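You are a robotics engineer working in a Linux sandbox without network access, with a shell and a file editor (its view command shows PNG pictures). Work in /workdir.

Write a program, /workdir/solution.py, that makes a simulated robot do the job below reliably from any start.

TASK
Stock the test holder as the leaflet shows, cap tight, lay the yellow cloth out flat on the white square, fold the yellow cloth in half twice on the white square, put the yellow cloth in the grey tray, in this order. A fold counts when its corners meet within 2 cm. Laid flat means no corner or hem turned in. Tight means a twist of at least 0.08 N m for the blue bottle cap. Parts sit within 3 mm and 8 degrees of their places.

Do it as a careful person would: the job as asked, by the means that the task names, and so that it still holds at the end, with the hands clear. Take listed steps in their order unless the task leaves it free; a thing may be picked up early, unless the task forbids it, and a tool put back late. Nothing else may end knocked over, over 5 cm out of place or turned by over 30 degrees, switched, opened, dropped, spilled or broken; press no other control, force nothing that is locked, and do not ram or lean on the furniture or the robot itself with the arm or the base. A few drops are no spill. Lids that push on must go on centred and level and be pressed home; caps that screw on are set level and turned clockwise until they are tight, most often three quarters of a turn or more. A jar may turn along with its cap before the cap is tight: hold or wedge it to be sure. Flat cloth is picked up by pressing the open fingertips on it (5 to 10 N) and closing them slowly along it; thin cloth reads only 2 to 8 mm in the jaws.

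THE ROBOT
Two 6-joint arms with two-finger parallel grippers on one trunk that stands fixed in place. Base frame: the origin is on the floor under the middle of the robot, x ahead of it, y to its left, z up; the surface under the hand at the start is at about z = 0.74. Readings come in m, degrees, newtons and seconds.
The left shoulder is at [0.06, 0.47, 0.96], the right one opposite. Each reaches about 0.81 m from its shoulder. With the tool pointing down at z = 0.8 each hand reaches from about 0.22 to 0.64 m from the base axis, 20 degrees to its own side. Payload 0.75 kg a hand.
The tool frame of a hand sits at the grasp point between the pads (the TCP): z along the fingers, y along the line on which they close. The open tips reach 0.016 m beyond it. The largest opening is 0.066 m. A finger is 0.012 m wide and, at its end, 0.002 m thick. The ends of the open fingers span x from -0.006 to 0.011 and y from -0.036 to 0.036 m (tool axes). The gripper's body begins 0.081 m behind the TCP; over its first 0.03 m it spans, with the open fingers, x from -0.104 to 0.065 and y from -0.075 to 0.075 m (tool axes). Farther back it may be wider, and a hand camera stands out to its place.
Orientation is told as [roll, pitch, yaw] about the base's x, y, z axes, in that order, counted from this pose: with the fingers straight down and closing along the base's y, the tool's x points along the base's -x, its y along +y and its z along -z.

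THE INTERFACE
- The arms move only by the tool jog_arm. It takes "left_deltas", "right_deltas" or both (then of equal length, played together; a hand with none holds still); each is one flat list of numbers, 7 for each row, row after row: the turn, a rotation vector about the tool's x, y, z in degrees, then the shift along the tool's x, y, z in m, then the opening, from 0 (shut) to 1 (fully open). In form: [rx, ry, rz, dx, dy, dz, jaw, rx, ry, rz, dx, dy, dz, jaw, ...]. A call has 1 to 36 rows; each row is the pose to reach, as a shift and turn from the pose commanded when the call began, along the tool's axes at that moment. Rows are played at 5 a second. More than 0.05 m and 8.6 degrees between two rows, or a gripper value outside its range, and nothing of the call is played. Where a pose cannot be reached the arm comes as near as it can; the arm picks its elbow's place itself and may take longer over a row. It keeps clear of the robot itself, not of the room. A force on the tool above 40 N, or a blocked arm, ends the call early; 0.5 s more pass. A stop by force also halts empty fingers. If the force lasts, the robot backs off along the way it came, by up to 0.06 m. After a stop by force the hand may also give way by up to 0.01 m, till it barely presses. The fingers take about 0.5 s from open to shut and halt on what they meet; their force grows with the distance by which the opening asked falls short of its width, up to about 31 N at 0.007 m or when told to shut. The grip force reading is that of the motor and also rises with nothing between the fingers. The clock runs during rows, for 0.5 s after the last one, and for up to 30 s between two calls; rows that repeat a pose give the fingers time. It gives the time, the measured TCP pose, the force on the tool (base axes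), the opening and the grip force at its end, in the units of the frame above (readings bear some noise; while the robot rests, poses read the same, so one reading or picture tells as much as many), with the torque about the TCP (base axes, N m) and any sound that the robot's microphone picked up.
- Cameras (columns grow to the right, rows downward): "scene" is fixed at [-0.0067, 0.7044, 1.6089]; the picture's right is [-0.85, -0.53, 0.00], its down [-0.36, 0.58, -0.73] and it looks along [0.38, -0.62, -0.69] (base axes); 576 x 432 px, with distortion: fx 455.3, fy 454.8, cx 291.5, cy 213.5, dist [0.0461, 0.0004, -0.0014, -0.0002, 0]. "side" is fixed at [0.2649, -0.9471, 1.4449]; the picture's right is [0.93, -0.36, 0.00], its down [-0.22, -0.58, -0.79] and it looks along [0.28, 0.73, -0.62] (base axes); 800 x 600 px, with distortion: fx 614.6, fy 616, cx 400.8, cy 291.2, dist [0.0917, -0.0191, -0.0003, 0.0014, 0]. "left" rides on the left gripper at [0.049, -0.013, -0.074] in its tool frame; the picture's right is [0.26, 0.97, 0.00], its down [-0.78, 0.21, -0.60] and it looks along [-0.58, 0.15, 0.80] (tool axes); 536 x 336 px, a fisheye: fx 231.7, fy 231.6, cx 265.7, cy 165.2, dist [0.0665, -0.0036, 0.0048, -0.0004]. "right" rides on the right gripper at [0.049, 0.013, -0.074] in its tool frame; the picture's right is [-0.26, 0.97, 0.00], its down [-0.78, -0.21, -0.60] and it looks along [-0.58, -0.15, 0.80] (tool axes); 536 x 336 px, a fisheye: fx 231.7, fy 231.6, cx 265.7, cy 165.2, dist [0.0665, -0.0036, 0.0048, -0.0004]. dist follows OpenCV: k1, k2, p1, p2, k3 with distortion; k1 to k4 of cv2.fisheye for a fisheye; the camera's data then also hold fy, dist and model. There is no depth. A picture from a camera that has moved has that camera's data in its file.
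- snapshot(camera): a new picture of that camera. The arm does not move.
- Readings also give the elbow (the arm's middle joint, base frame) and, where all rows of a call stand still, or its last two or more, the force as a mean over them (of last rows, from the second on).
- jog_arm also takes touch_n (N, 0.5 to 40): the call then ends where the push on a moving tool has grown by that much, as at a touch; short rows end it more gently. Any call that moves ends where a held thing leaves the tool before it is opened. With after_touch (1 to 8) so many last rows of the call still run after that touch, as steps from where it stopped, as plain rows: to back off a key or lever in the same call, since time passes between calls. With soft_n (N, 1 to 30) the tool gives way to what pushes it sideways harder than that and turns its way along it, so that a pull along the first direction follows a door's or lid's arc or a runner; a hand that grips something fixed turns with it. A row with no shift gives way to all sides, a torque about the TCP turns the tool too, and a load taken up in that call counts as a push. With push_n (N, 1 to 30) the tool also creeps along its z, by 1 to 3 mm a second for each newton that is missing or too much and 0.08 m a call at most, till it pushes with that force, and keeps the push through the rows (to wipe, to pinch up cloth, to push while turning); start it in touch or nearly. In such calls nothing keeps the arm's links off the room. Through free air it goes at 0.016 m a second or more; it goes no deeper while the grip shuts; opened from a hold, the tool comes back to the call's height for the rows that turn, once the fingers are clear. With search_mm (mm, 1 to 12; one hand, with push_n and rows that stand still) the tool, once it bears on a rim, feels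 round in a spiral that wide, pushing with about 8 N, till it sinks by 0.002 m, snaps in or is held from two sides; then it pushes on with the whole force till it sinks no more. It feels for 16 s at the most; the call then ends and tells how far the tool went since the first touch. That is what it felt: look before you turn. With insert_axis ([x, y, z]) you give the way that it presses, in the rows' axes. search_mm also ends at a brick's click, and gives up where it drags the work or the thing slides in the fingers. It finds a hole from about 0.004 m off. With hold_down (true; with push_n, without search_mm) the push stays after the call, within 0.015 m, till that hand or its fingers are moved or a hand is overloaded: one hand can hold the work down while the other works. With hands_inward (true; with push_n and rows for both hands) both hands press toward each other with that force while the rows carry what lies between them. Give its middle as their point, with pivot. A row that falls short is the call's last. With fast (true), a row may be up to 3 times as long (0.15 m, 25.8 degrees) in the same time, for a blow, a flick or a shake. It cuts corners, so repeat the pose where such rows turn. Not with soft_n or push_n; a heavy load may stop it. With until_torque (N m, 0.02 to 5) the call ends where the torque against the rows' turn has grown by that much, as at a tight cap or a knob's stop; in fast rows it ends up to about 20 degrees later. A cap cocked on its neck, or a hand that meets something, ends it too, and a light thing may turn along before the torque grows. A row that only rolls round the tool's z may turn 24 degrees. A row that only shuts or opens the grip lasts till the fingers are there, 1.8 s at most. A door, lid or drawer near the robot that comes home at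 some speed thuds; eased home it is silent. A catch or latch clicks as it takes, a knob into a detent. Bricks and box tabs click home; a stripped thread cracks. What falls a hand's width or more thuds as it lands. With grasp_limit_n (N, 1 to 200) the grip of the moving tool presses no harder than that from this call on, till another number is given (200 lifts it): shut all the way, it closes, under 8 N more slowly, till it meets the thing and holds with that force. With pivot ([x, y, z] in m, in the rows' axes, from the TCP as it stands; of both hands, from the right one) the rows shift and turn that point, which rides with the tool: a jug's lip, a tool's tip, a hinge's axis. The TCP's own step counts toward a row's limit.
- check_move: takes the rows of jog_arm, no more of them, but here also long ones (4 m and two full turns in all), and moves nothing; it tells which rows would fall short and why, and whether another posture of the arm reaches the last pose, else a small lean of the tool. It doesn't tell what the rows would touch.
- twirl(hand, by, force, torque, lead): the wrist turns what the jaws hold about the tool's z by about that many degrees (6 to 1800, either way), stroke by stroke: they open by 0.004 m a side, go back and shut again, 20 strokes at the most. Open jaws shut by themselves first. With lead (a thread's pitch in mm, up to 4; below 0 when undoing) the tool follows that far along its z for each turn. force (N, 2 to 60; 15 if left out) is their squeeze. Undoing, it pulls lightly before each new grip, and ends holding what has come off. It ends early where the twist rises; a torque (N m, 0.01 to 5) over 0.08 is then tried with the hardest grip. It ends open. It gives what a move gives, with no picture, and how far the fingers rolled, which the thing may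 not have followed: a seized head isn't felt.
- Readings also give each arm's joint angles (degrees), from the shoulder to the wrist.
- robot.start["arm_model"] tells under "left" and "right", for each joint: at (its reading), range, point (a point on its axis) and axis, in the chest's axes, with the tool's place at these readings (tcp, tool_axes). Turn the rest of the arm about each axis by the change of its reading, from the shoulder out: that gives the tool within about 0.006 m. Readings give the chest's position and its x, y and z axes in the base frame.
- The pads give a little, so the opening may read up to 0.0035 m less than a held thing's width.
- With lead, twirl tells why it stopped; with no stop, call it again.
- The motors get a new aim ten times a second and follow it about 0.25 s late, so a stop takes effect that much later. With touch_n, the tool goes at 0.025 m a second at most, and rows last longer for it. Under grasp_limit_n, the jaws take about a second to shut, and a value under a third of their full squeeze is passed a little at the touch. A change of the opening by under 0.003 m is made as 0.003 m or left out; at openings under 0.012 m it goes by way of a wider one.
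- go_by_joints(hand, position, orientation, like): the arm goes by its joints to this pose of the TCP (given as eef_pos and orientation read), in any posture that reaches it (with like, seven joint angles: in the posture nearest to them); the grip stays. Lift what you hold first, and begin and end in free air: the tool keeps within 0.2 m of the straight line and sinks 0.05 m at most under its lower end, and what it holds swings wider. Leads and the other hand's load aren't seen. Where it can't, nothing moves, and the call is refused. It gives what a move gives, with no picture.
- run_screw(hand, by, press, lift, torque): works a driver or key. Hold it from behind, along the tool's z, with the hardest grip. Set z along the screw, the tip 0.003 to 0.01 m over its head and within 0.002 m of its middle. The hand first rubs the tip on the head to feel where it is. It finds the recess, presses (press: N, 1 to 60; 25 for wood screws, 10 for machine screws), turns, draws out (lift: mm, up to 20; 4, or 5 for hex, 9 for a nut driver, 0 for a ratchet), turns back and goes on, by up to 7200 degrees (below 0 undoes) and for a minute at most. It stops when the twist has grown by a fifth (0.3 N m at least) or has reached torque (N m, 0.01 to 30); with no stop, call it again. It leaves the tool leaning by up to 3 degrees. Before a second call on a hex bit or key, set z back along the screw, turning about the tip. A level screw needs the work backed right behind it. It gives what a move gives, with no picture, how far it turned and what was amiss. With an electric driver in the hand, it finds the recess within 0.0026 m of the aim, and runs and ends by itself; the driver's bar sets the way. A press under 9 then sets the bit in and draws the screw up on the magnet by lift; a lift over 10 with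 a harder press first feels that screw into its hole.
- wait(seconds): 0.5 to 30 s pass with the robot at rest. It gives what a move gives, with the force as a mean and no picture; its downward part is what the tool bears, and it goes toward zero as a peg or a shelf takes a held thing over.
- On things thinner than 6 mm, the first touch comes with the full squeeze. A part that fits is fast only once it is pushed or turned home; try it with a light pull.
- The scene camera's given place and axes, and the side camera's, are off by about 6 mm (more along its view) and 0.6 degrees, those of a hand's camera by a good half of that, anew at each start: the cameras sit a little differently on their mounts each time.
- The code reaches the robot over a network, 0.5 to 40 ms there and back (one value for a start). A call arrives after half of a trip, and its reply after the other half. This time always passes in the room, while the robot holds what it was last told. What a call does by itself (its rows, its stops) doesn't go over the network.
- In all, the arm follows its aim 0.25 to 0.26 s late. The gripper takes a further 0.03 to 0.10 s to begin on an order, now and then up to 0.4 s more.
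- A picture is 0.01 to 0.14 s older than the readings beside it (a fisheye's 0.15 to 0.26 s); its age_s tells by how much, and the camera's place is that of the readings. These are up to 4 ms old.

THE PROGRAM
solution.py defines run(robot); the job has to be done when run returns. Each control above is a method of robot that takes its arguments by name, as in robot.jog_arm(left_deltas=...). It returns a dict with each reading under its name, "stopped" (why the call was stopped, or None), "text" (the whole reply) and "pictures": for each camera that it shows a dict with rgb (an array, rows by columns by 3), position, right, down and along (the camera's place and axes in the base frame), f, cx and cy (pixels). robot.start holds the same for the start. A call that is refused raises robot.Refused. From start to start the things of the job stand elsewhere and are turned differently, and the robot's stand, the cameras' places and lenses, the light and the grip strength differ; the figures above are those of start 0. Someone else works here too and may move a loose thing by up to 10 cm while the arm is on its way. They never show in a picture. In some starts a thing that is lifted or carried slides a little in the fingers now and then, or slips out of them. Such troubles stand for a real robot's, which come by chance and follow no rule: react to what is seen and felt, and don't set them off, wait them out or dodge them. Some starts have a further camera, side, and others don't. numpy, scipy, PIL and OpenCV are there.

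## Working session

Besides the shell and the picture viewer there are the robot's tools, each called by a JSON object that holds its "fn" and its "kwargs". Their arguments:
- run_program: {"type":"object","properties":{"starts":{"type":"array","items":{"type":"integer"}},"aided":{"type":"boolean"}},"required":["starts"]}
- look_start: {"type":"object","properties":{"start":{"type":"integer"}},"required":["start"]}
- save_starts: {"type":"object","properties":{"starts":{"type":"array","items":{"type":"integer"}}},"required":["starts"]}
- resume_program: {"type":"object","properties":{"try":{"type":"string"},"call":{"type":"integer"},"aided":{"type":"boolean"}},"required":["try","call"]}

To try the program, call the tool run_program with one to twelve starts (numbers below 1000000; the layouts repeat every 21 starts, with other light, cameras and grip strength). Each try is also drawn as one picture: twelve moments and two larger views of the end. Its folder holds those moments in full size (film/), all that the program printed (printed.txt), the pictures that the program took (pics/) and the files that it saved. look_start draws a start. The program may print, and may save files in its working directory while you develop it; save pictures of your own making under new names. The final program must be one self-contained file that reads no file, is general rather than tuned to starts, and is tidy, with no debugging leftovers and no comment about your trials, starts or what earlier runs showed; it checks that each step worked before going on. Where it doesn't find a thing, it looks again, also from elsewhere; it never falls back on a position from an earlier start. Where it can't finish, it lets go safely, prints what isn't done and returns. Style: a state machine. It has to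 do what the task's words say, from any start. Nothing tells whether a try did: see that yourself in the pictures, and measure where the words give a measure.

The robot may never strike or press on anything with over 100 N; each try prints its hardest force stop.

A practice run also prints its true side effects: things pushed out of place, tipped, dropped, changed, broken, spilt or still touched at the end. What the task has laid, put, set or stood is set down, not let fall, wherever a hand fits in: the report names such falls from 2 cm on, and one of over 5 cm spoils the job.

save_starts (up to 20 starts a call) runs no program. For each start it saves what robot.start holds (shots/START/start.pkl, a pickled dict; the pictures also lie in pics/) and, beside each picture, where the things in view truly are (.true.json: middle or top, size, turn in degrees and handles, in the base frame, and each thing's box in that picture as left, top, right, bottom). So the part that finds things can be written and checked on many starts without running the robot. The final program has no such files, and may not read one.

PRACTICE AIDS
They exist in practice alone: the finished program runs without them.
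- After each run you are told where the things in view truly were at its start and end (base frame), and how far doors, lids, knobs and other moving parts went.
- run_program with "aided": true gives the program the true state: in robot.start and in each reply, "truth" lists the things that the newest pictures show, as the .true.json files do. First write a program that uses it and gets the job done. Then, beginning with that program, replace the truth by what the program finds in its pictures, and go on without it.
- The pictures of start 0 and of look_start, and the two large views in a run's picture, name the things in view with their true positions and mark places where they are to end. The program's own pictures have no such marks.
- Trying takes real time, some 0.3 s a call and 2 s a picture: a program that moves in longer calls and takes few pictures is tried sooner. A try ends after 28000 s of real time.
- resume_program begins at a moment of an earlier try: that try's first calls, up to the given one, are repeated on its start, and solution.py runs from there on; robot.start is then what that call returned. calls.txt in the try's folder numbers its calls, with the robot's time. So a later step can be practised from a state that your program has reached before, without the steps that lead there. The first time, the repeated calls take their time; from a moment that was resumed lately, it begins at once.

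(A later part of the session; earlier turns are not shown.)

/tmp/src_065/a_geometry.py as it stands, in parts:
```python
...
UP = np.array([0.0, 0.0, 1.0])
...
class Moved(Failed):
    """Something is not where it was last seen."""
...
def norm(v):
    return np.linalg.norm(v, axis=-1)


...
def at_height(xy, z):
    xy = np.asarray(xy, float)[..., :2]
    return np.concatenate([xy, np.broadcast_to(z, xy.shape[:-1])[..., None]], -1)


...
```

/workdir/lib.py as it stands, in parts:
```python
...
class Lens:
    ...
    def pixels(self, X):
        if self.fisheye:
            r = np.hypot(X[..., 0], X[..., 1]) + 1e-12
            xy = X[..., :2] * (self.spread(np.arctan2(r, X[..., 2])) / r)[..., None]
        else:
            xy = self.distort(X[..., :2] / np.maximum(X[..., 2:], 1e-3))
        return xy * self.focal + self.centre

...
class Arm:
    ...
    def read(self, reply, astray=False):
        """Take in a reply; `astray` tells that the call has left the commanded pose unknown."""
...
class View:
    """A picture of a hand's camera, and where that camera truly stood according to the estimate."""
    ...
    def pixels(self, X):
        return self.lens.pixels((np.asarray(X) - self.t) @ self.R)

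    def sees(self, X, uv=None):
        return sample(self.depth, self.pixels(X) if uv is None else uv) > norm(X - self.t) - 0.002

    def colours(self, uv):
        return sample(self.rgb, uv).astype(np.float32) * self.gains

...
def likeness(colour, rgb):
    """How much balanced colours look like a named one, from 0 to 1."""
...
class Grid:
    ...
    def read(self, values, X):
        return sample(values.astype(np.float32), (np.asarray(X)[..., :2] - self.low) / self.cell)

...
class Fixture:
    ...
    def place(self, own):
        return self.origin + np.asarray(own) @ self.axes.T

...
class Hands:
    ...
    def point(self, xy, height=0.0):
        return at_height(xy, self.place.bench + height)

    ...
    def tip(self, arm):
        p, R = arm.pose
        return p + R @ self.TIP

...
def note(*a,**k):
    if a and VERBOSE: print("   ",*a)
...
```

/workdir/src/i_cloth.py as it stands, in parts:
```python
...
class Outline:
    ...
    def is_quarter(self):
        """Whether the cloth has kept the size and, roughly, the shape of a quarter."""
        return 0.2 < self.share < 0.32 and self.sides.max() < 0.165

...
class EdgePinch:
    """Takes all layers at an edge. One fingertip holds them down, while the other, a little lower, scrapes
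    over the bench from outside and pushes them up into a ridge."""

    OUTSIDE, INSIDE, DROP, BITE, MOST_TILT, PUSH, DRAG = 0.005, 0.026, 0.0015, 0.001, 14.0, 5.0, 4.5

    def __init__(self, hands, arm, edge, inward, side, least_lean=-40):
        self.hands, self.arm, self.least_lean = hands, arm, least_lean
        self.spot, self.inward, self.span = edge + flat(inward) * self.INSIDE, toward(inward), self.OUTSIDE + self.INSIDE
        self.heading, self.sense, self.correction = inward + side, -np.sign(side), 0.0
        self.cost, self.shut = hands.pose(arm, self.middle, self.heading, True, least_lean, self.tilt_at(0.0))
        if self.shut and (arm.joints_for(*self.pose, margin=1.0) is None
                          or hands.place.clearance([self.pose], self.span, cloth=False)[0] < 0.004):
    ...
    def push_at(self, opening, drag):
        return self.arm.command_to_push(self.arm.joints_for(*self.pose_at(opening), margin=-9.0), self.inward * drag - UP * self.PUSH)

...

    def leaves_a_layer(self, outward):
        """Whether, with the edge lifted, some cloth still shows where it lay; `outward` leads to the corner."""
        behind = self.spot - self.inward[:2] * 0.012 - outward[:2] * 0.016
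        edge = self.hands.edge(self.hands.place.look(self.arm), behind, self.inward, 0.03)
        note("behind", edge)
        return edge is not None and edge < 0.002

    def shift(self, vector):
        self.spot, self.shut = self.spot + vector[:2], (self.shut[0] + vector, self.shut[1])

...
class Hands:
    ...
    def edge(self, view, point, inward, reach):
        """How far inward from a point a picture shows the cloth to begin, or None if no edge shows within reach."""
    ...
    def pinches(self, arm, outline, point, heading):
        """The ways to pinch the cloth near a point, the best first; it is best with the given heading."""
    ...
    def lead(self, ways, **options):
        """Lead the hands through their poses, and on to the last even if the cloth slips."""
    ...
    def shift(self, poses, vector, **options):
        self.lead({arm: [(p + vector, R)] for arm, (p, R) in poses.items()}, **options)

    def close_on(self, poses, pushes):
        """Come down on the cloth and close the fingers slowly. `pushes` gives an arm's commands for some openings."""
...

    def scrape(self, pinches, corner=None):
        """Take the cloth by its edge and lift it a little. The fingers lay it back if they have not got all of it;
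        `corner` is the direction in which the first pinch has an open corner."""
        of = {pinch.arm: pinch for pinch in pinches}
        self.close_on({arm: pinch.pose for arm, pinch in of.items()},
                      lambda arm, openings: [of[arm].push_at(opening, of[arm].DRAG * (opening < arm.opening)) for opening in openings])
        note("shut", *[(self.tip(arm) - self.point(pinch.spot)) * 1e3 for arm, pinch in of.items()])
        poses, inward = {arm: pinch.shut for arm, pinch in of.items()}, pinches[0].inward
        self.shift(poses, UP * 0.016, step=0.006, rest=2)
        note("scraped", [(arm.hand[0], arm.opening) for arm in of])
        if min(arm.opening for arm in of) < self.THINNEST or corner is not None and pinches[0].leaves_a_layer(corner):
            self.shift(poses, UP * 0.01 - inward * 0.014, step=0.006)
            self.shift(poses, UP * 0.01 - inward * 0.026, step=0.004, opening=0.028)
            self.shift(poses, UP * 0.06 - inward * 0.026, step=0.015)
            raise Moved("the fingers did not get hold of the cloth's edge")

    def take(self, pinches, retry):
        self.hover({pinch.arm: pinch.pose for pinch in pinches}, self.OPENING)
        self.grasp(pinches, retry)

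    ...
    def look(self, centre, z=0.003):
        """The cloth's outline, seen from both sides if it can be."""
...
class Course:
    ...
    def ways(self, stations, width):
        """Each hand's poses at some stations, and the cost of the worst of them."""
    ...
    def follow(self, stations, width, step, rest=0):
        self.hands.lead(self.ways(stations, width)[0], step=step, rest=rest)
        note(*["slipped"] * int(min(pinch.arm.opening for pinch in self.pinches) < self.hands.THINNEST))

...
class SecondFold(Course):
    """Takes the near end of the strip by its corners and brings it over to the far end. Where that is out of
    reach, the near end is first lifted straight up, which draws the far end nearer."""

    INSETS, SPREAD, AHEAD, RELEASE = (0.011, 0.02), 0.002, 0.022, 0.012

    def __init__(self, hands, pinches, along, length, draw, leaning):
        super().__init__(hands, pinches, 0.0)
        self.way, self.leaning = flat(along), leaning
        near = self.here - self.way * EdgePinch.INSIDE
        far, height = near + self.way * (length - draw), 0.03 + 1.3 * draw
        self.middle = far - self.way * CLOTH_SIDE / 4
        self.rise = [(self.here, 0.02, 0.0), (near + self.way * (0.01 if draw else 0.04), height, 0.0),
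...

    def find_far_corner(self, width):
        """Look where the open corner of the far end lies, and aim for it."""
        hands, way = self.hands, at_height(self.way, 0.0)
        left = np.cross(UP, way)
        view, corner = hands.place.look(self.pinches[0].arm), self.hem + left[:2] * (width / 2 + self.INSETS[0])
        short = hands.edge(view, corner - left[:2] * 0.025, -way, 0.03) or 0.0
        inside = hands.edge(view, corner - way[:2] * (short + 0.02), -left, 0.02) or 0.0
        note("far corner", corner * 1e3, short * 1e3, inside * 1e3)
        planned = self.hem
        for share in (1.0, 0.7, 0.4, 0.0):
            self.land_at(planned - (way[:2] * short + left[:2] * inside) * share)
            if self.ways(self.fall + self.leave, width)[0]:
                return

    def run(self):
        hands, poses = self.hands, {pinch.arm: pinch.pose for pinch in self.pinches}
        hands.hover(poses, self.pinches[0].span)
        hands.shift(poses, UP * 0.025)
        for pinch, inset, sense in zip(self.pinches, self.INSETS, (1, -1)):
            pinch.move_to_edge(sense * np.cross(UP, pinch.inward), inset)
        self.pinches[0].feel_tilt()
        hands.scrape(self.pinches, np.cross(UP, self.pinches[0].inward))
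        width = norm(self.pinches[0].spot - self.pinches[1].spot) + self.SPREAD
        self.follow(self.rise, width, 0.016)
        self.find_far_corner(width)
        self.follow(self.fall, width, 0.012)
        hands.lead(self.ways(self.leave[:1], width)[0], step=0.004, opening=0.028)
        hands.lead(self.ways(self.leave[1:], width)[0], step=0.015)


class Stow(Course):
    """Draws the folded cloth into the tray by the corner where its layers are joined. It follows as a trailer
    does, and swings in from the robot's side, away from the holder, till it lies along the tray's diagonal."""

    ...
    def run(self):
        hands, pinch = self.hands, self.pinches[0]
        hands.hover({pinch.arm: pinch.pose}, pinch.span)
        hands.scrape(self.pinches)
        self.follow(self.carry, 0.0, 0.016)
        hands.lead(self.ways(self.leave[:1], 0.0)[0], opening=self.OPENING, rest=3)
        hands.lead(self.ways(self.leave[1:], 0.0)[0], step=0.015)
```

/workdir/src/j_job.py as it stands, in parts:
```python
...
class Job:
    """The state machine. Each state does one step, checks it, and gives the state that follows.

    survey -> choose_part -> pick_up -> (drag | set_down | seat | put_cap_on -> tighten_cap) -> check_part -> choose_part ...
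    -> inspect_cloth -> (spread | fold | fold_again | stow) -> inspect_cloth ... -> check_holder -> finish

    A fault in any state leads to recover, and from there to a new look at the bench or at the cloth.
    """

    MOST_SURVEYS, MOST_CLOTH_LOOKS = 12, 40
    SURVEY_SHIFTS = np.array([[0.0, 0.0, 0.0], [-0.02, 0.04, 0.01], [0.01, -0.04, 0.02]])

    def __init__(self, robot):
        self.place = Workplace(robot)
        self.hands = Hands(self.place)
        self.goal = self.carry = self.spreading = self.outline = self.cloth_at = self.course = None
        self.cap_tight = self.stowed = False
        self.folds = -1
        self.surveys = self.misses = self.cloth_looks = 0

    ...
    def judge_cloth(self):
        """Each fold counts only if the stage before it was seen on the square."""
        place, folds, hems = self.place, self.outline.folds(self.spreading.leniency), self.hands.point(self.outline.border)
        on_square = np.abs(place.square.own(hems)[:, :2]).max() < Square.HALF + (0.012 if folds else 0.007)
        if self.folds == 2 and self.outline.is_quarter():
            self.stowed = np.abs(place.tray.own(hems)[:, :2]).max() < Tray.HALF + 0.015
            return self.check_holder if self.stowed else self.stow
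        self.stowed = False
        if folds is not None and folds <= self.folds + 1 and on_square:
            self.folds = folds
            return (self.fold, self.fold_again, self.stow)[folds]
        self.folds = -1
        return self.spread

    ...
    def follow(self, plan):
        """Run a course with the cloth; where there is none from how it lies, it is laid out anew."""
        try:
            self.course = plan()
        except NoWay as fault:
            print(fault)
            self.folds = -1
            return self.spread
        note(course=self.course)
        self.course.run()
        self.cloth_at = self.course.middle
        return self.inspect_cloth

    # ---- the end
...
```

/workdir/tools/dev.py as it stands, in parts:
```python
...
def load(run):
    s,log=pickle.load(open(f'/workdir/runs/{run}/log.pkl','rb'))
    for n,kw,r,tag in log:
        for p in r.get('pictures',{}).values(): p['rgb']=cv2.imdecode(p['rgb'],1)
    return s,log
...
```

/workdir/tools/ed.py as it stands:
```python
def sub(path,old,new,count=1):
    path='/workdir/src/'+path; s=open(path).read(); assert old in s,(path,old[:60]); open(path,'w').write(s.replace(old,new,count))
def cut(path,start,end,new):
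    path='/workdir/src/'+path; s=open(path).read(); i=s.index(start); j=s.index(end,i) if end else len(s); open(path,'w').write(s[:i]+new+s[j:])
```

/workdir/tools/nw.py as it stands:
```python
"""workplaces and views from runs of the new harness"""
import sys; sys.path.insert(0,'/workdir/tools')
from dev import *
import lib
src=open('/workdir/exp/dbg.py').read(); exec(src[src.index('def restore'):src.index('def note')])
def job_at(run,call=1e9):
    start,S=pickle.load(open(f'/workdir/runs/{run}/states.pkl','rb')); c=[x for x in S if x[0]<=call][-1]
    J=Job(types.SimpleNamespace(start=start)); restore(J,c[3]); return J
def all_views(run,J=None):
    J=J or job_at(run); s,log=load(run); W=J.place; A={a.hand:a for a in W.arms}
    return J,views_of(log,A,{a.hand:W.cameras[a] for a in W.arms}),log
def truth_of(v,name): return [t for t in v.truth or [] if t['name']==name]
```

View /workdir/view/b.png

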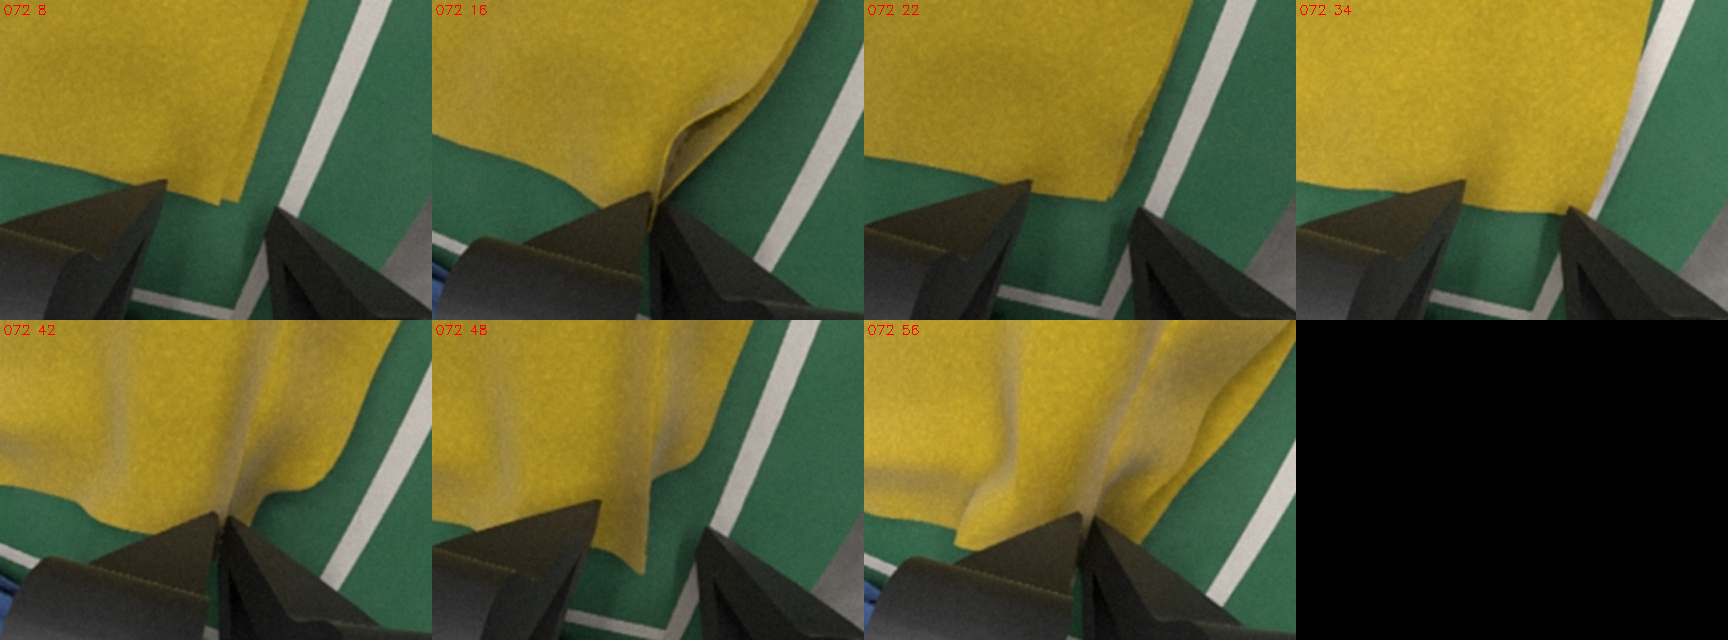

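```bash
cd /workdir; grep -v "edge \[" runs/063_start38/out.txt | cut -c1-170 | head -30; grep -v "edge \[" runs/062_start38/out.txt | cut -c1-170 | sed -n 3,12p
```

```text
RESUMED /workdir/runs/055_start38/states.pkl inspect_cloth
250 398.3 CLOTH 1 0.52  [425, 123] 0 [265, 261, 263] [130, 127, 127] gaps [4, 7, 2, 6] sq 135 tray 642 
    true open 0.52 top 7 d3 [7, 8, 250, 256, 257, 263] dxy [6, 7, 250, 256, 257, 263] z [5, 3, 1, 3]
SET 24 1.8 5 5 12 18
    before [[16, -4, 3], [10, -6, 1]]
      shut [ 2.521 -2.72   1.993] [-0.407  2.472  6.691]
      scraped [('l', 0.0017), ('r', 0.0015)]
    up [24, -12, 31] 1.7 1.5 [[31, -8, 36], [31, -21, 33]]
SET 24 1.2 5 4 6 25
    before [[9, -7, 8], [10, -12, 3]]
      shut [-0.88  -3.631  1.399] [-2.49   2.266  5.958]
      scraped [('l', 0.0017), ('r', 0.0017)]
    up [24, -7, 33] 1.7 1.7 [[29, -8, 49], [29, -12, 47]]
SET 30 1.8 5 5 12 10
    before [[11, -9, 9], [12, -7, 1]]
      shut [-7.923 -2.505  1.686] [-3.15   2.178  5.842]
      scraped [('l', 0.0017), ('r', 0.0025)]
    up [29, -12, 33] 1.7 2.5 [[33, -10, 50], [36, -5, 31]]
SET 18 1.8 5 5 12 18
fold again: cannot unpack non-iterable NoneType object
FAULT 294 []
Traceback (most recent call last):
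  File "solution.py", line 2775, in run
    state = state()
  File "solution.py", line 3099, in trial
    H.shift(poses,UP*0.025,opening=P[0].span)
    ~~~~~~~^^^^^^^^^^^^^^^^^^^^^^^^^^^^^^^^^^
  File "solution.py", line 2173, in shift
    self.lead({arm: [(p + vector, R)] for arm, (p, R) in poses.items()}, **options)
                                               ^^^^^^
290 459.6 CLOTH None 0.25  [352, 101] 7 [132, 124, 118] [122, 128, 139] gaps [18, 20, 7, 8] sq 152 tray 632 
```

```bash
cd /workdir; cat > /tmp/v4.py <<'E'
import sys,re; sys.path.insert(0,'/workdir/tools')
from nw import *
for run in sys.argv[1:]:
    J=job_at(run); s,log=pickle.load(open(f'/workdir/runs/{run}/log.pkl','rb')); W=J.place; arm=W.arms[0]
    last={}
    for k,(nm,kw,r,tag) in enumerate(log):
        if nm=='snapshot' and kw['camera']=='left' and last.get('left_opening',1)<0.005 and last.get('right_opening',1)<0.005 and 'fold_again' in str(tag):
            arm.read(last); p=dict(r['pictures']['left']); p['rgb']=cv2.imdecode(p['rgb'],1); v=View(W.cameras[arm],p); tip=J.hands.tip(arm)
            out=[]
            for dy in (-0.04,-0.05,-0.06,-0.07,-0.08,-0.09,-0.1,-0.11):
                steps=np.arange(-0.12,0.0,0.001); X=J.hands.point(tip[:2]+[0,dy],0.001)+steps[:,None]*[1,0,0]; px=v.pixels(X); seen=v.sees(X,px); y=seen&(likeness('cloth',v.colours(px))>0.5)
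                out.append(round(steps[np.argmax(y)]*1e3) if y.any() else None)
            print(run,k+1,round((tip[2]-W.bench)*1e3),out)
        if 'left_opening' in r: last=r
E
python3 /tmp/v4.py 064_start38 066_start105 066_start107 066_start108 066_start114 066_start116 067_start121 067_start123 067_start134
```

```text
064_start38 33 84 [-46, -46, -46, -46, -45, -45, None, None]
066_start105 566 84 [-41, -41, -40, -39, -38, None, None, None]
066_start107 464 85 [-54, -50, -45, -40, -34, None, None, None]
066_start108 701 87 [-77, -81, -85, -73, -67, -60, None, None]
066_start114 662 87 [-48, -49, -49, -50, -50, None, None, None]
066_start116 614 87 [-49, -49, -49, -49, -49, -49, None, None]
067_start121 616 85 [-61, -65, -68, -70, -62, -55, None, None]
067_start123 517 86 [-53, -57, -54, -54, -53, -53, None, None]
067_start134 619 85 [-27, -28, -28, -29, -29, None, None, None]
067_start134 964 86 [-75, -73, -74, -76, -76, -58, None, None]
```

```bash
cd /workdir; cat src/g_parts.py src/h_stock.py
```

```text
# ---------------------------------------------------------------- handling the parts

PAD = np.array([0.003, 0.0, 0.011])
GRIP_HEIGHT = {BOTTLE: 0.038, CAP: 0.008, LOUPE: 0.028, BRUSH: 0.056, CELL: 0.036}


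def hold(shape, angle):
    """A part between the pads, in tool axes, with its top turned by an angle from the wrist toward the tool's x."""
    axis = about("y", -angle) @ -UP
    pad = PAD * [shape is not CAP, 1, 1]
    return Body(shape, pad - axis * GRIP_HEIGHT[shape], axis)


def tips_height(p, R, opening):
    return p[2] + (hand_points(opening)[0][:16] @ R[2]).min()


def pose_holding(held, body, spin):
    """The tool's pose that puts a held part where a body is, spun about the body's axis by so many degrees."""
    R = frame_around(body.axis) @ about("z", spin) @ frame_around(held.axis).T
    return body.foot - R @ held.foot, R


def pose_near(held, body, R):
    """The tool's pose that puts a held part where a body is, with the least turn from given axes."""
    R = rotation(np.cross(R @ held.axis, body.axis)) @ R
    return body.foot - R @ held.foot, R


def slid_poses(view, body, pad, closing):
    """The few ways in which a part may have slid and swung between the pads that best suit a picture."""
    image = cv2.GaussianBlur(np.log(view.rgb * view.gains + 25).astype(np.float32), None, 1.0)
    du, dv = (cv2.Sobel(image, cv2.CV_32F, *order) / 8 for order in ((1, 0), (0, 1)))
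    slopes = np.dstack([(du * du).sum(-1), (du * dv).sum(-1), (dv * dv).sum(-1)])
    level = unit(np.cross(closing, UP))
    slides = 0.001 * np.array([level * aside + np.cross(level, closing) * up for aside in range(-10, 11) for up in np.arange(-15, 16, 1.5)])
    found, chosen = [], []
    for turn in range(-24, 25, 6):
        swung = body.swung(pad, rotation(closing * np.radians(turn)))
        points, tangents = swung.edges(view.t)
        shown = unhidden(view.t, points, [swung])
        points, tangents = points[shown], tangents[shown]
        u, v = unit(view.pixels(points + 1e-4 * tangents) - view.pixels(points)).T
        uv = view.pixels(points + slides[:, None])
        seen = view.sees(points + slides[:, None], uv)
        across = np.sqrt(np.maximum(np.sum(sample(slopes, uv) * np.stack([v * v, -2 * u * v, u * u], 1), -1), 0))
        edges = np.sum(np.tanh(across / 0.08) * seen, 1) / (seen.sum(1) + 15)
        best = np.argsort(-edges)[:25]
        poses = [swung.moved(slide, np.eye(3)) for slide in slides[best]]
        found += zip(edges[best] + 0.3 * colour_fit([view], poses) - abs(turn) / 200, poses)
    for _, pose in sorted(found, key=lambda pair: -pair[0]):
        if len(chosen) < 6 and all(np.abs(pose.skin - other.skin).max() > 0.004 for other in chosen):
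            chosen.append(pose)
    return chosen


def find_hold(view, held):
    """How a part lies in the hand according to a picture; the more it differs from what was thought, the clearer it must be."""
    p, R = view.tool
    pad, thought, height = p + R @ PAD, held.moved(p, R), GRIP_HEIGHT[held.shape]
    freedoms = shifts(R[:, 0] * 0.002, R[:, 1] * 0.0005, R[:, 2] * 0.002) + turns(R[:, 1] * 1.5, R[:, 0] * 0.7)
    best = 0.3, thought
    for guess in [thought] + slid_poses(view, thought, pad, R[:, 1]):
        seen, met = fit_body([view], guess, pad, freedoms, reaches=(0.004, 0.002, 0.001, 0.0006)[guess is not thought:])
        slide = seen.at(height) - thought.at(height)
        doubt = 20 * norm(slide[:2]) + 8 * abs(slide[2]) + angle_between(seen.axis, thought.axis) / 60 + 0.12 * (guess is not thought)
        best = max(best, (met + 0.3 * colour_fit([view], [seen])[0] - doubt, seen), key=lambda pair: pair[0])
    note("hold", round(best[0], 2), (best[1].at(height) - thought.at(height)) * 1e3, round(angle_between(best[1].axis, thought.axis), 1))
    return best[1].seen_from(p, R)


class Transfer:
    """One carry of a part: the arm, where the part is to go, the tool's poses at both ends, and the room between the fingers."""

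    def __init__(self, arm, part, target, pick, place, slack):
        self.arm, self.part, self.target, self.pick, self.place, self.slack = arm, part, target, pick, place, slack


class Planner:
    """Chooses how to take a part and where to put it, by way of the bench where it cannot go straight home."""

    ANGLES = (0, 15, -15, 30, -30, 45, -45, 55, -55, 70, -70, 90, -90, 110, -110, 125, -125, 135, -135, 150, -150)

    def __init__(self, place, part, goal, roomy=True):
        """Unless `roomy`, the fingers open less, may touch the cloth, and may brush past things."""
        self.place, self.part, self.goal, self.roomy, self.known = place, part, goal, roomy, {}
        self.slack, self.least_room = (0.012, 0.0015) if roomy else (0.006, -0.0005)

    def best_pose(self, arm, body, angle):
        """The cost and the tool's pose of the best way to have a part there in a certain hold.
        The closing fingers swing a lying brush into line, so it may be taken askew."""
        if (arm, body, angle) not in self.known:
            best = np.inf, None
            for askew in (0, 20, -20, 35, -35) if body is self.part and body.shape is BRUSH else (0,):
                if best[0] > abs(askew) / 12:
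                    best = min(best, self.search(arm, body, angle, askew), key=lambda option: option[0])
            self.known[arm, body, angle] = best
        return self.known[arm, body, angle]

    def search(self, arm, body, angle, askew):
        held, options = hold(body.shape, angle), []
        opening = 2 * body.shape.radius + (0.008 if body is self.goal else self.slack + 0.0003 * abs(askew))
        swung = body.swung(body.at(GRIP_HEIGHT[body.shape]), about("z", askew))
        most_tilt = 0.52 if body is self.part and abs(body.axis[2]) < 0.5 else 0.2
        for spin in range(0, 360, 5 if most_tilt > 0.2 else 10):
            p, R = pose_holding(held, swung, spin)
            if R[2, 2] > -0.55 or abs(R[2, 1]) > most_tilt:
                continue
            p = p + UP * max(self.place.bench + 0.001 - tips_height(p, R, opening), 0.0)
            joints = [arm.joints_for(p + UP * rise, R) for rise in (0.0, 0.05)]
            if all(q is not None for q in joints):
                cost = max(map(arm.strain, joints)) + 3 * abs(R[2, 1]) + 5 * ramp(abs(R[2, 1]), 0.18, 0.5) + abs(askew) / 12
                options.append((cost, (p, R)))
        if not options or askew and self.place.room_at(swung.skin, self.part, cloth=False).min() < 0.002:
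            return np.inf, None
        poses = [(p + UP * rise, R) for _, (p, R) in options for rise in (0.0, 0.015, 0.035)]
        room = self.place.clearance(poses, opening, without=self.part, cloth=self.roomy).reshape(-1, 3).min(1)
        costs = np.where(room > self.least_room, [cost for cost, _ in options] + 2 * ramp(room, 0.009, 0.0015), np.inf)
        return costs.min(), options[np.argmin(costs)][1]

    def transfer(self, source, target):
        """The cost and the best way of one carry."""
        best = np.inf, None
        for arm in self.place.arms:
            if max(arm.distance_to(source.middle), arm.distance_to(target.middle)) > 0.76:
                continue
            for angle in self.ANGLES[:1] if target is self.goal and target.shape is CAP else self.ANGLES:
                leans = [abs(abs(angle) - angle_between(body.axis, UP)) for body in (source, target)]
                cost = sum((lean / 45) ** 2 for lean in leans) + 0.3 * (angle < 0)
                if max(leans) < 56 and cost < best[0]:
                    ends = []
                    for body in (target, source):
                        more, pose = self.best_pose(arm, body, angle) if cost < best[0] else (np.inf, None)
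                        cost, ends = cost + more, [pose] + ends
                    if cost < best[0]:
                        best = cost, Transfer(arm, source, target, *ends, self.slack)
        return best

    def free_spots(self):
        """Bare places on the bench, those that suit the arm at the holder first."""
        place, grid = self.place, Grid([0.32, -0.5], [0.62, 0.3], 0.03)
        spots = grid.xy.reshape(-1, 2)
        around = np.vstack([circle(12) * radius for radius in (0.0, 0.018, 0.036, 0.05)])
        free = place.room_at(at_height(spots[:, None] + around[:, :2], place.bench + 0.004), self.part).min(1) > 0.004
        free &= BENCH_GRID.read(place.bare, spots[:, None] + around[:24, :2]).min(1) > 0.5
        free &= np.abs(place.tray.own(at_height(spots, 0.0))[:, :2]).max(1) > Tray.HALF
        main = min(place.arms, key=lambda arm: arm.distance_to(self.goal.foot))
        reached = np.any([(arm.distance_to(spots) < 0.72) & (arm.distance_to(self.part.middle) < 0.76) for arm in place.arms], 0)
        spots = spots[free & reached]
        cost = np.abs(main.distance_to(spots) - 0.48) + 0.15 * norm(spots - self.part.middle[:2]) + 0.04 * (spots[:, 0] < 0.34)
        return spots[np.argsort(cost)], main

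    def next_transfer(self):
        direct = self.transfer(self.part, self.goal)
        if direct[0] < 4.5:
            return direct[1]
        spots, main = self.free_spots()
        shape, options, tried = self.part.shape, [(direct[0] - 2, direct[1])], []
        for spot in spots:
            if any(norm(spot - other) < 0.04 for other in tried):
                continue
            tried.append(spot)
            lying = [toward(main.heading_to(spot) + turn) for turn in (180, 140, 220, 90, 270)]
            for axes in ([] if shape is BRUSH else [[UP]]) + ([lying] if self.part.axis[2] < 0.5 else []):
                for axis in axes:
                    target = resting(shape, spot, self.place.bench, axis)
                    cost, first = self.transfer(self.part, target)
                    gain = main.distance_to(self.part.middle) - main.distance_to(spot) + 0.3 * (axis[2] - self.part.axis[2])
                    if first:
                        rest = self.transfer(target, self.goal)[0]
                        if shape is CAP and axis is not UP:
                            upright = resting(shape, spot, self.place.bench, UP)
                            rest = 2 + self.transfer(target, upright)[0] + self.transfer(upright, self.goal)[0]
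                        options.append((0.5 * cost + (rest if rest < np.inf else 14 - gain if gain > 0.03 else np.inf), first))
            if sum(cost < 13 for cost, _ in options) >= 4 or len(tried) > 14:
                break
        cost, best = min(options, key=lambda option: option[0])
        if cost == np.inf:
            raise Failed(f"no hand can get at the {shape.name}")
        return best


class Carry:
    """Carries out a transfer."""

    def __init__(self, place, transfer):
        self.place, self.transfer, self.arm, self.shape = place, transfer, transfer.arm, transfer.part.shape
        self.held = None

    def pick_up(self):
        """Look at the part from close by and take it."""
        place, arm, part, shape, (p, R) = self.place, self.arm, self.transfer.part, self.shape, self.transfer.pick
        opening = 2 * shape.radius + self.transfer.slack + 0.017 * abs(part.axis @ R[:, 1])
        top = max(part.at(0)[2], part.at(shape.length)[2]) + shape.radius * (abs(part.axis[2]) < 0.5)
        rise = min(max(top + 0.028 - p[2], 0.04), 0.05)
        place.park(place.other(arm))
        place.travel(arm, (p + UP * rise, R), opening=max(opening, 0.04))
        view, others = place.look(arm), place.bodies(without=part)
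        seen, met = settle([view], part, others)
        note("pick", round(met, 2), colour_fit([view], [seen], hiders=others), (seen.middle - part.middle) * 1e3)
        if met * colour_fit([view], [seen], hiders=others)[0] < 0.2:
            raise Moved(f"the {shape.name} is not where it was")
        p, R = pose_near(part.seen_from(p, R), seen, R)
        arm.move([(p + UP * rise * 0.6, R)], opening=opening)
        if not arm.move([(p, R)], step=0.012) or arm.pose[0][2] > p[2] + 0.008:
            raise Moved(f"something is in the way of the {shape.name}")
        q, on_bench = arm.joints_for(p, R, margin=-9.0), tips_height(p, R, opening) < place.bench + 0.0018
        if abs(arm.pose[0][2] - p[2]) > 0.0015 and not on_bench:
            play({arm: arm.commands_for([q])})
        if norm((arm.pose[0] - p)[:2]) > 0.0015 and not on_bench:
            arm.aim(np.zeros(3), p, within=0.001)
        if on_bench:
            arm.bear(arm.joints_for(p - UP * abs(R[2, 1]) * (opening / 2 - shape.radius), R, margin=-9.0), -UP * (3 + 5 * abs(R[2, 1])))
        arm.grip(0.0, rows=3)
        place.loose.remove(part)
        note("gripped", (arm.pose[0] - p) * 1e3, arm.opening)
        if not self.grips:
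            raise Moved(f"the fingers did not find the {shape.name}")
        held = seen.seen_from(*arm.pose)
        height, axis = (PAD - held.foot) @ held.axis, unit(held.axis * [1, 0, 1])
        self.held = Body(shape, held.at(height) * [1, 0, 1] - axis * height, axis)

    def way_nearer(self):
        """Where a far part is held too aslant to be lifted: a clear way to drag it toward the arm."""
        arm, body = self.arm, self.body
        if abs(arm.pose[1][2, 1]) > 0.2 and arm.distance_to(body.middle) > 0.6:
            for run, turn in itertools.product((0.08, 0.06, 0.04), (0, 25, -25, 50, -50)):
                way = toward(arm.heading_to(body.middle) + 180 + turn) * run
                poses = [(arm.pose[0] + way * share + UP * 0.002, arm.pose[1]) for share in np.linspace(0.2, 1, 5)]
                if self.place.clearance(poses, arm.opening).min() > 0.002 and arm.path_through(poses) and min(
                        self.place.room_at(body.skin + way * share).min() for share in (0.3, 0.6, 1.0)) > 0.006:
                    return way

    def drag(self, way):
        self.arm.shift(way, step=0.008)
        self.place.loose.append(resting(self.shape, self.body.middle[:2], self.place.bench, unit(at_height(self.body.axis, 0.0))))
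        self.let_go()

    @property
    def grips(self):
        width = 2 * self.shape.radius_at(GRIP_HEIGHT[self.shape] - 0.004)
        return width - 0.007 < self.arm.opening < 2 * self.shape.radius + 0.004

    @property
    def body(self):
        return self.held.moved(*self.arm.pose)

    def check_grip(self):
        if not self.grips:
            self.held = None
            raise Moved(f"the {self.shape.name} has slipped out of the fingers")

    def over(self, point, height):
        return pose_near(self.held, Body(self.shape, point + UP * height, self.transfer.target.axis), self.transfer.place[1])

    def bring_over(self, point):
        """Carry the part to a little above a point, and see how it lies in the hand by then."""
        try:
            self.place.travel(self.arm, self.over(point, 0.018), held=self.held, least_rise=0.02)
            view = self.place.look(self.arm)
        finally:
            self.check_grip()
        self.held = find_hold(view, self.held)
        return view

    def lower_to(self, height, step):
        self.arm.shift(UP * (height - self.body.foot[2]), step=step)

    def enter(self, mouth, depth):
        """Lead the part's foot into a mouth. Tells whether it went in by a depth."""
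        arm = self.arm
        arm.move([self.over(mouth, 0.006)], step=0.005)
        arm.aim(self.held.foot, mouth)
        self.lower_to(mouth[2] - depth - 0.003, 0.004)
        note("enter", (self.body.foot - mouth) * 1e3, arm.force)
        if self.body.foot[2] > mouth[2] - depth:
            arm.press(8, search_mm=4, insert_axis=(arm.pose[1].T @ -UP).tolist())
            note("searched", (self.body.foot - mouth) * 1e3, arm.force)
        self.check_grip()
        return self.body.foot[2] < mouth[2] - depth and norm((self.body.foot - mouth)[:2]) < 0.005

    def let_go(self):
        arm = self.arm
        if arm.astray:
            arm.swing(arm.q)
        arm.bear(arm.q, np.zeros(3))
        arm.grip(2 * self.shape.radius + 0.008, rows=2)
        self.held = None
        arm.shift(UP * 0.05, step=0.02)

    def set_down(self):
        """Put the part on the bench, for another grip."""
        target = self.transfer.target
        self.bring_over(target.foot)
        self.arm.move([self.over(target.foot, 0.006), self.over(target.foot, -0.002)], step=0.005)
        self.let_go()
        self.place.loose.append(target)

    def put_back(self):
        """Put the part down where it came from."""
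        transfer = self.transfer
        self.transfer = Transfer(self.arm, transfer.part, transfer.part, transfer.pick, transfer.pick, transfer.slack)
        self.set_down()

    def seat(self):
        """Put the part into its socket."""
        place, goal = self.place, self.transfer.target
        for _ in range(3):
            tube = place.holder.tube_at(goal.foot)
            view = self.bring_over(tube.at(tube.shape.length))
            holder, _ = place.holder.fit([view], shifts(*np.diag([0.002, 0.002, 0.0005])) + turns(UP * 0.3),
                                         others=[*place.seated, self.held.moved(*view.tool)], reaches=(0.003, 0.0015, 0.001))
            tube = holder.tube_at(goal.foot)
            if self.enter(tube.at(tube.shape.length), 0.003):
                self.lower_to(tube.at(Holder.PLATE)[2] - 0.002, 0.008)
                note("home", (self.body.foot - tube.at(Holder.PLATE)) * 1e3, self.arm.force)
                if self.body.foot[2] < tube.at(Holder.PLATE)[2] + 0.008:
                    return self.let_go()
            self.lower_to(tube.at(tube.shape.length)[2] + 0.02, 0.01)
        raise Failed(f"the {self.shape.name} does not go into its socket")

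    def set_on_bottle(self):
        """Put the cap on the bottle's neck, and keep hold of it."""
        place = self.place
        for _ in range(3):
            bottle = place.goals[0]
            view = self.bring_over(bottle.at(BOTTLE.length))
            bottle, _ = fit_body([view], bottle, bottle.at(BOTTLE.length), shifts(*np.diag([0.002, 0.002, 0.0005])),
                                 others=[self.held.moved(*view.tool), place.holder.tubes[0]], reaches=(0.003, 0.0015, 0.001))
            if self.enter(bottle.at(BOTTLE.length), 0.002):
                return
            self.lower_to(bottle.at(BOTTLE.length)[2] + 0.02, 0.01)
        raise Failed("the cap does not go onto the bottle")


class Capping:
    """Screws the cap down. The bottle would spin in its socket, so for the last turn it is tilted until it jams."""

    PITCH, THREAD = 0.003, 530
    ROLL_LIMIT, JAM_TILT, TIGHT = 160, 5.5, 0.12

    def __init__(self, place, arm):
        self.place, self.arm, self.turned = place, arm, 0.0
        if arm.astray:
            arm.swing(arm.q)
        arm.bear(arm.q, -UP * 3)
        self.start = arm.pose[0]
        proper = place.goals[1].at(GRIP_HEIGHT[CAP] + PAD[2] + self.PITCH * self.THREAD / 360)
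        if norm((self.start - proper)[:2]) > 0.004 or self.start[2] > proper[2] + 0.0045:
            self.start = proper
            arm.grip(2 * CAP.radius + 0.012)
            play({arm: arm.commands_for([self.joints()[0]])})
            self.new_grip()

    def joints(self, tilt=0.0):
        """Motor angles with the fingers on the cap, as far down as it has got, tilted sideways with the bottle."""
        arm, side = self.arm, toward(self.arm.heading_to(self.start) + 90)
        p = self.start - UP * self.PITCH * min(self.turned, self.THREAD) / 360
        pivot, swung = at_height(p, self.place.bench + 0.017), rotation(np.cross(UP, side) * np.radians(tilt))
        q = arm.joints_for(pivot + swung @ (p - pivot), swung @ tool_axes(arm.heading_to(p)), margin=0.0)
        if q is None:
            raise Failed("the hand cannot stand upright over the bottle")
        return np.r_[q[:5], arm.q[5]], side

    @property
    def roll_left(self):
        return self.ROLL_LIMIT - np.degrees(self.arm.q[5])

    def new_grip(self):
        arm = self.arm
        arm.grip(2 * CAP.radius + 0.01)
        arm.roll(self.roll_left - 2 * self.ROLL_LIMIT)
        play({arm: arm.commands_for([self.joints()[0]])})
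        arm.grip(0.0, rows=2)

    def turn(self, degrees):
        """Turn the cap a little further. Gives the twist that is then read."""
        twist = self.arm.roll(degrees)
        self.turned += degrees
        if abs(self.arm.opening - 2 * CAP.radius) > 0.005:
            raise Moved("the fingers have lost the cap")
        return twist

    def stroke(self, degrees, wedge=0.0, enough=np.inf):
        """Turn the cap with one grip, wedged by a sideways force if one is given, until the twist is enough.
        Gives the twists that were read."""
        q, side = self.joints(self.JAM_TILT if wedge else 0.0)
        self.arm.bear(q, side * wedge - UP * 4)
        count, twists = int(np.ceil(degrees / (25 if wedge else 80))), []
        while len(twists) < count and sum(twists[-4:-1]) / 3 < enough:
            twists.append(self.turn(degrees / count))
        self.arm.bear(self.joints()[0], np.zeros(3))
        note("twist", wedge, round(self.turned), np.round(twists, 2), (self.arm.pose[0] - self.start) * 1e3, self.arm.opening)
        return twists

    def tighten(self):
        """Tells whether the twist rose well beyond that of the running thread."""
        twists = []
        while self.turned < 390:
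            if self.roll_left < 60:
                self.new_grip()
            twists += self.stroke(min(400 - self.turned, self.roll_left))
        enough = np.clip(np.median(twists), 0.09, 0.13) + self.TIGHT
        for wedge in (6, 7, 9):
            self.new_grip()
            twists = self.stroke(self.roll_left, wedge, enough)
            if max(sum(twists[-4:-1]), sum(twists[-3:])) / 3 >= enough:
                return True
        return False
```

```bash
cd /workdir; grep -n "^class Failed" -A16 src/a_geometry.py; cat > /tmp/e3.py <<'E'
import sys; sys.path.insert(0,'/workdir/tools')
from ed import *
f='i_cloth.py'
cut(f,'    def leaves_a_layer(self','    def shift(self, vector):','')
sub(f,'= 0.005, 0.026, 0.0015, 0.001, 14.0','= 0.005, 0.027, 0.0015, 0.0007, 14.0')
cut(f,'    def scrape(self, pinches, corner=None):','    def take(self','''    def scrape(self, pinches, thinnest):
        """Take the cloth by its edge and lift it a little. The fingers lay it back if they feel less than expected."""
        of = {pinch.arm: pinch for pinch in pinches}
        self.close_on({arm: pinch.pose for arm, pinch in of.items()},
                      lambda arm, openings: [of[arm].push_at(opening, of[arm].DRAG * (opening < arm.opening)) for opening in openings])
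        note("shut", *[(self.tip(arm) - self.point(pinch.spot)) * 1e3 for arm, pinch in of.items()])
        poses, inward = {arm: pinch.shut for arm, pinch in of.items()}, pinches[0].inward
        self.shift(poses, UP * 0.014, step=0.006, rest=2)
        note("scraped", [(arm.hand[0], arm.opening) for arm in of])
        if any(arm.opening < least for arm, least in zip(of, thinnest)):
            self.shift(poses, UP * 0.014 - inward * 0.012, step=0.006)
            self.shift(poses, UP * 0.014 - inward * 0.024, step=0.004, opening=0.028)
            self.shift(poses, UP * 0.06 - inward * 0.024, step=0.015)
            raise Moved("the fingers did not get hold of the cloth's edge")

''')
sub(f,'hands.scrape(self.pinches)','hands.scrape(self.pinches, (hands.THINNEST,))')
sub(f,'INSETS, SPREAD, AHEAD, RELEASE = (0.011, 0.02), 0.002, 0.022, 0.012','INSETS, SPREAD, AHEAD, RELEASE, TWO_LAYERS = (0.01, 0.02), 0.002, 0.022, 0.012, 0.00135')
sub(f,'''        hands.scrape(self.pinches, np.cross(UP, self.pinches[0].inward))
        width = norm(self.pinches[0].spot - self.pinches[1].spot) + self.SPREAD
        self.follow(self.rise, width, 0.016)
        self.find_far_corner(width)
''','''        hands.scrape(self.pinches, (self.TWO_LAYERS, hands.THINNEST))
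        width = norm(self.pinches[0].spot - self.pinches[1].spot) + self.SPREAD
        self.follow(self.rise[:-1], width, 0.016)
        whole = self.holds_both_layers()
        self.follow(self.rise[-1:], width, 0.016)
        self.find_far_corner(width)
        whole &= min(pinch.arm.opening for pinch in self.pinches) > hands.THINNEST
''')
sub(f,'''        hands.lead(self.ways(self.leave[1:], width)[0], step=0.015)


class Stow''','''        hands.lead(self.ways(self.leave[1:], width)[0], step=0.015)
        if not whole:
            raise Spoiled("a corner was left behind")


class Stow''')
sub(f,'''    def find_far_corner(self, width):''','''    def holds_both_layers(self):
        """Whether the lifted end hangs straight down; a layer that has been missed trails behind it on the bench."""
        hands, arm, way = self.hands, self.pinches[0].arm, at_height(self.way, 0.0)
        view, behind = hands.place.look(arm), hands.tip(arm)[:2] - self.way * 0.06
        edges = [hands.edge(view, behind - np.cross(UP, way)[:2] * aside, way, 0.06) for aside in (0.05, 0.065, 0.08)]
        note("trails", [edge and round(60 - edge * 1e3) for edge in edges])
        return np.median([0.06 if edge is None else edge for edge in edges]) > 0.022

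    def find_far_corner(self, width):''')
f='j_job.py'
sub(f,'''        self.stowed = False
        if folds is not None''','''        self.stowed = False
        if folds is not None''')
sub(f,'''        if self.folds == 2 and self.outline.is_quarter():''','''        if self.fumbles == self.MOST_FUMBLES:
            self.fumbles, self.folds = 0, -1
            return self.spread
        if self.folds == 2 and self.outline.is_quarter():''')
sub(f,'''        self.course.run()
        self.cloth_at = self.course.middle
        return self.inspect_cloth
''','''        self.fumbles += 1
        try:
            self.course.run()
        except Spoiled as fault:
            print(fault)
            self.folds = -1
        self.fumbles, self.cloth_at = 0, self.course.middle
        return self.inspect_cloth
''')
sub(f,'MOST_SURVEYS, MOST_CLOTH_LOOKS = 12, 40','MOST_SURVEYS, MOST_CLOTH_LOOKS, MOST_FUMBLES = 12, 40, 4')
sub(f,'self.surveys = self.misses = self.cloth_looks = 0','self.surveys = self.misses = self.cloth_looks = self.fumbles = 0')
E
python3 /tmp/e3.py
```

```text
16:class Failed(Exception):
17-    """A step that did not work out."""
18-
19-
20-class Moved(Failed):
21-    """Something is not where it was last seen."""
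22-
23-
24-class NoWay(Failed):
25-    """A step cannot be planned."""
26-
27-
28-class Blocked(Failed):
29-    """One arm is in the way of the other."""
30-
31-
32-# ---------------------------------------------------------------- geometry
```

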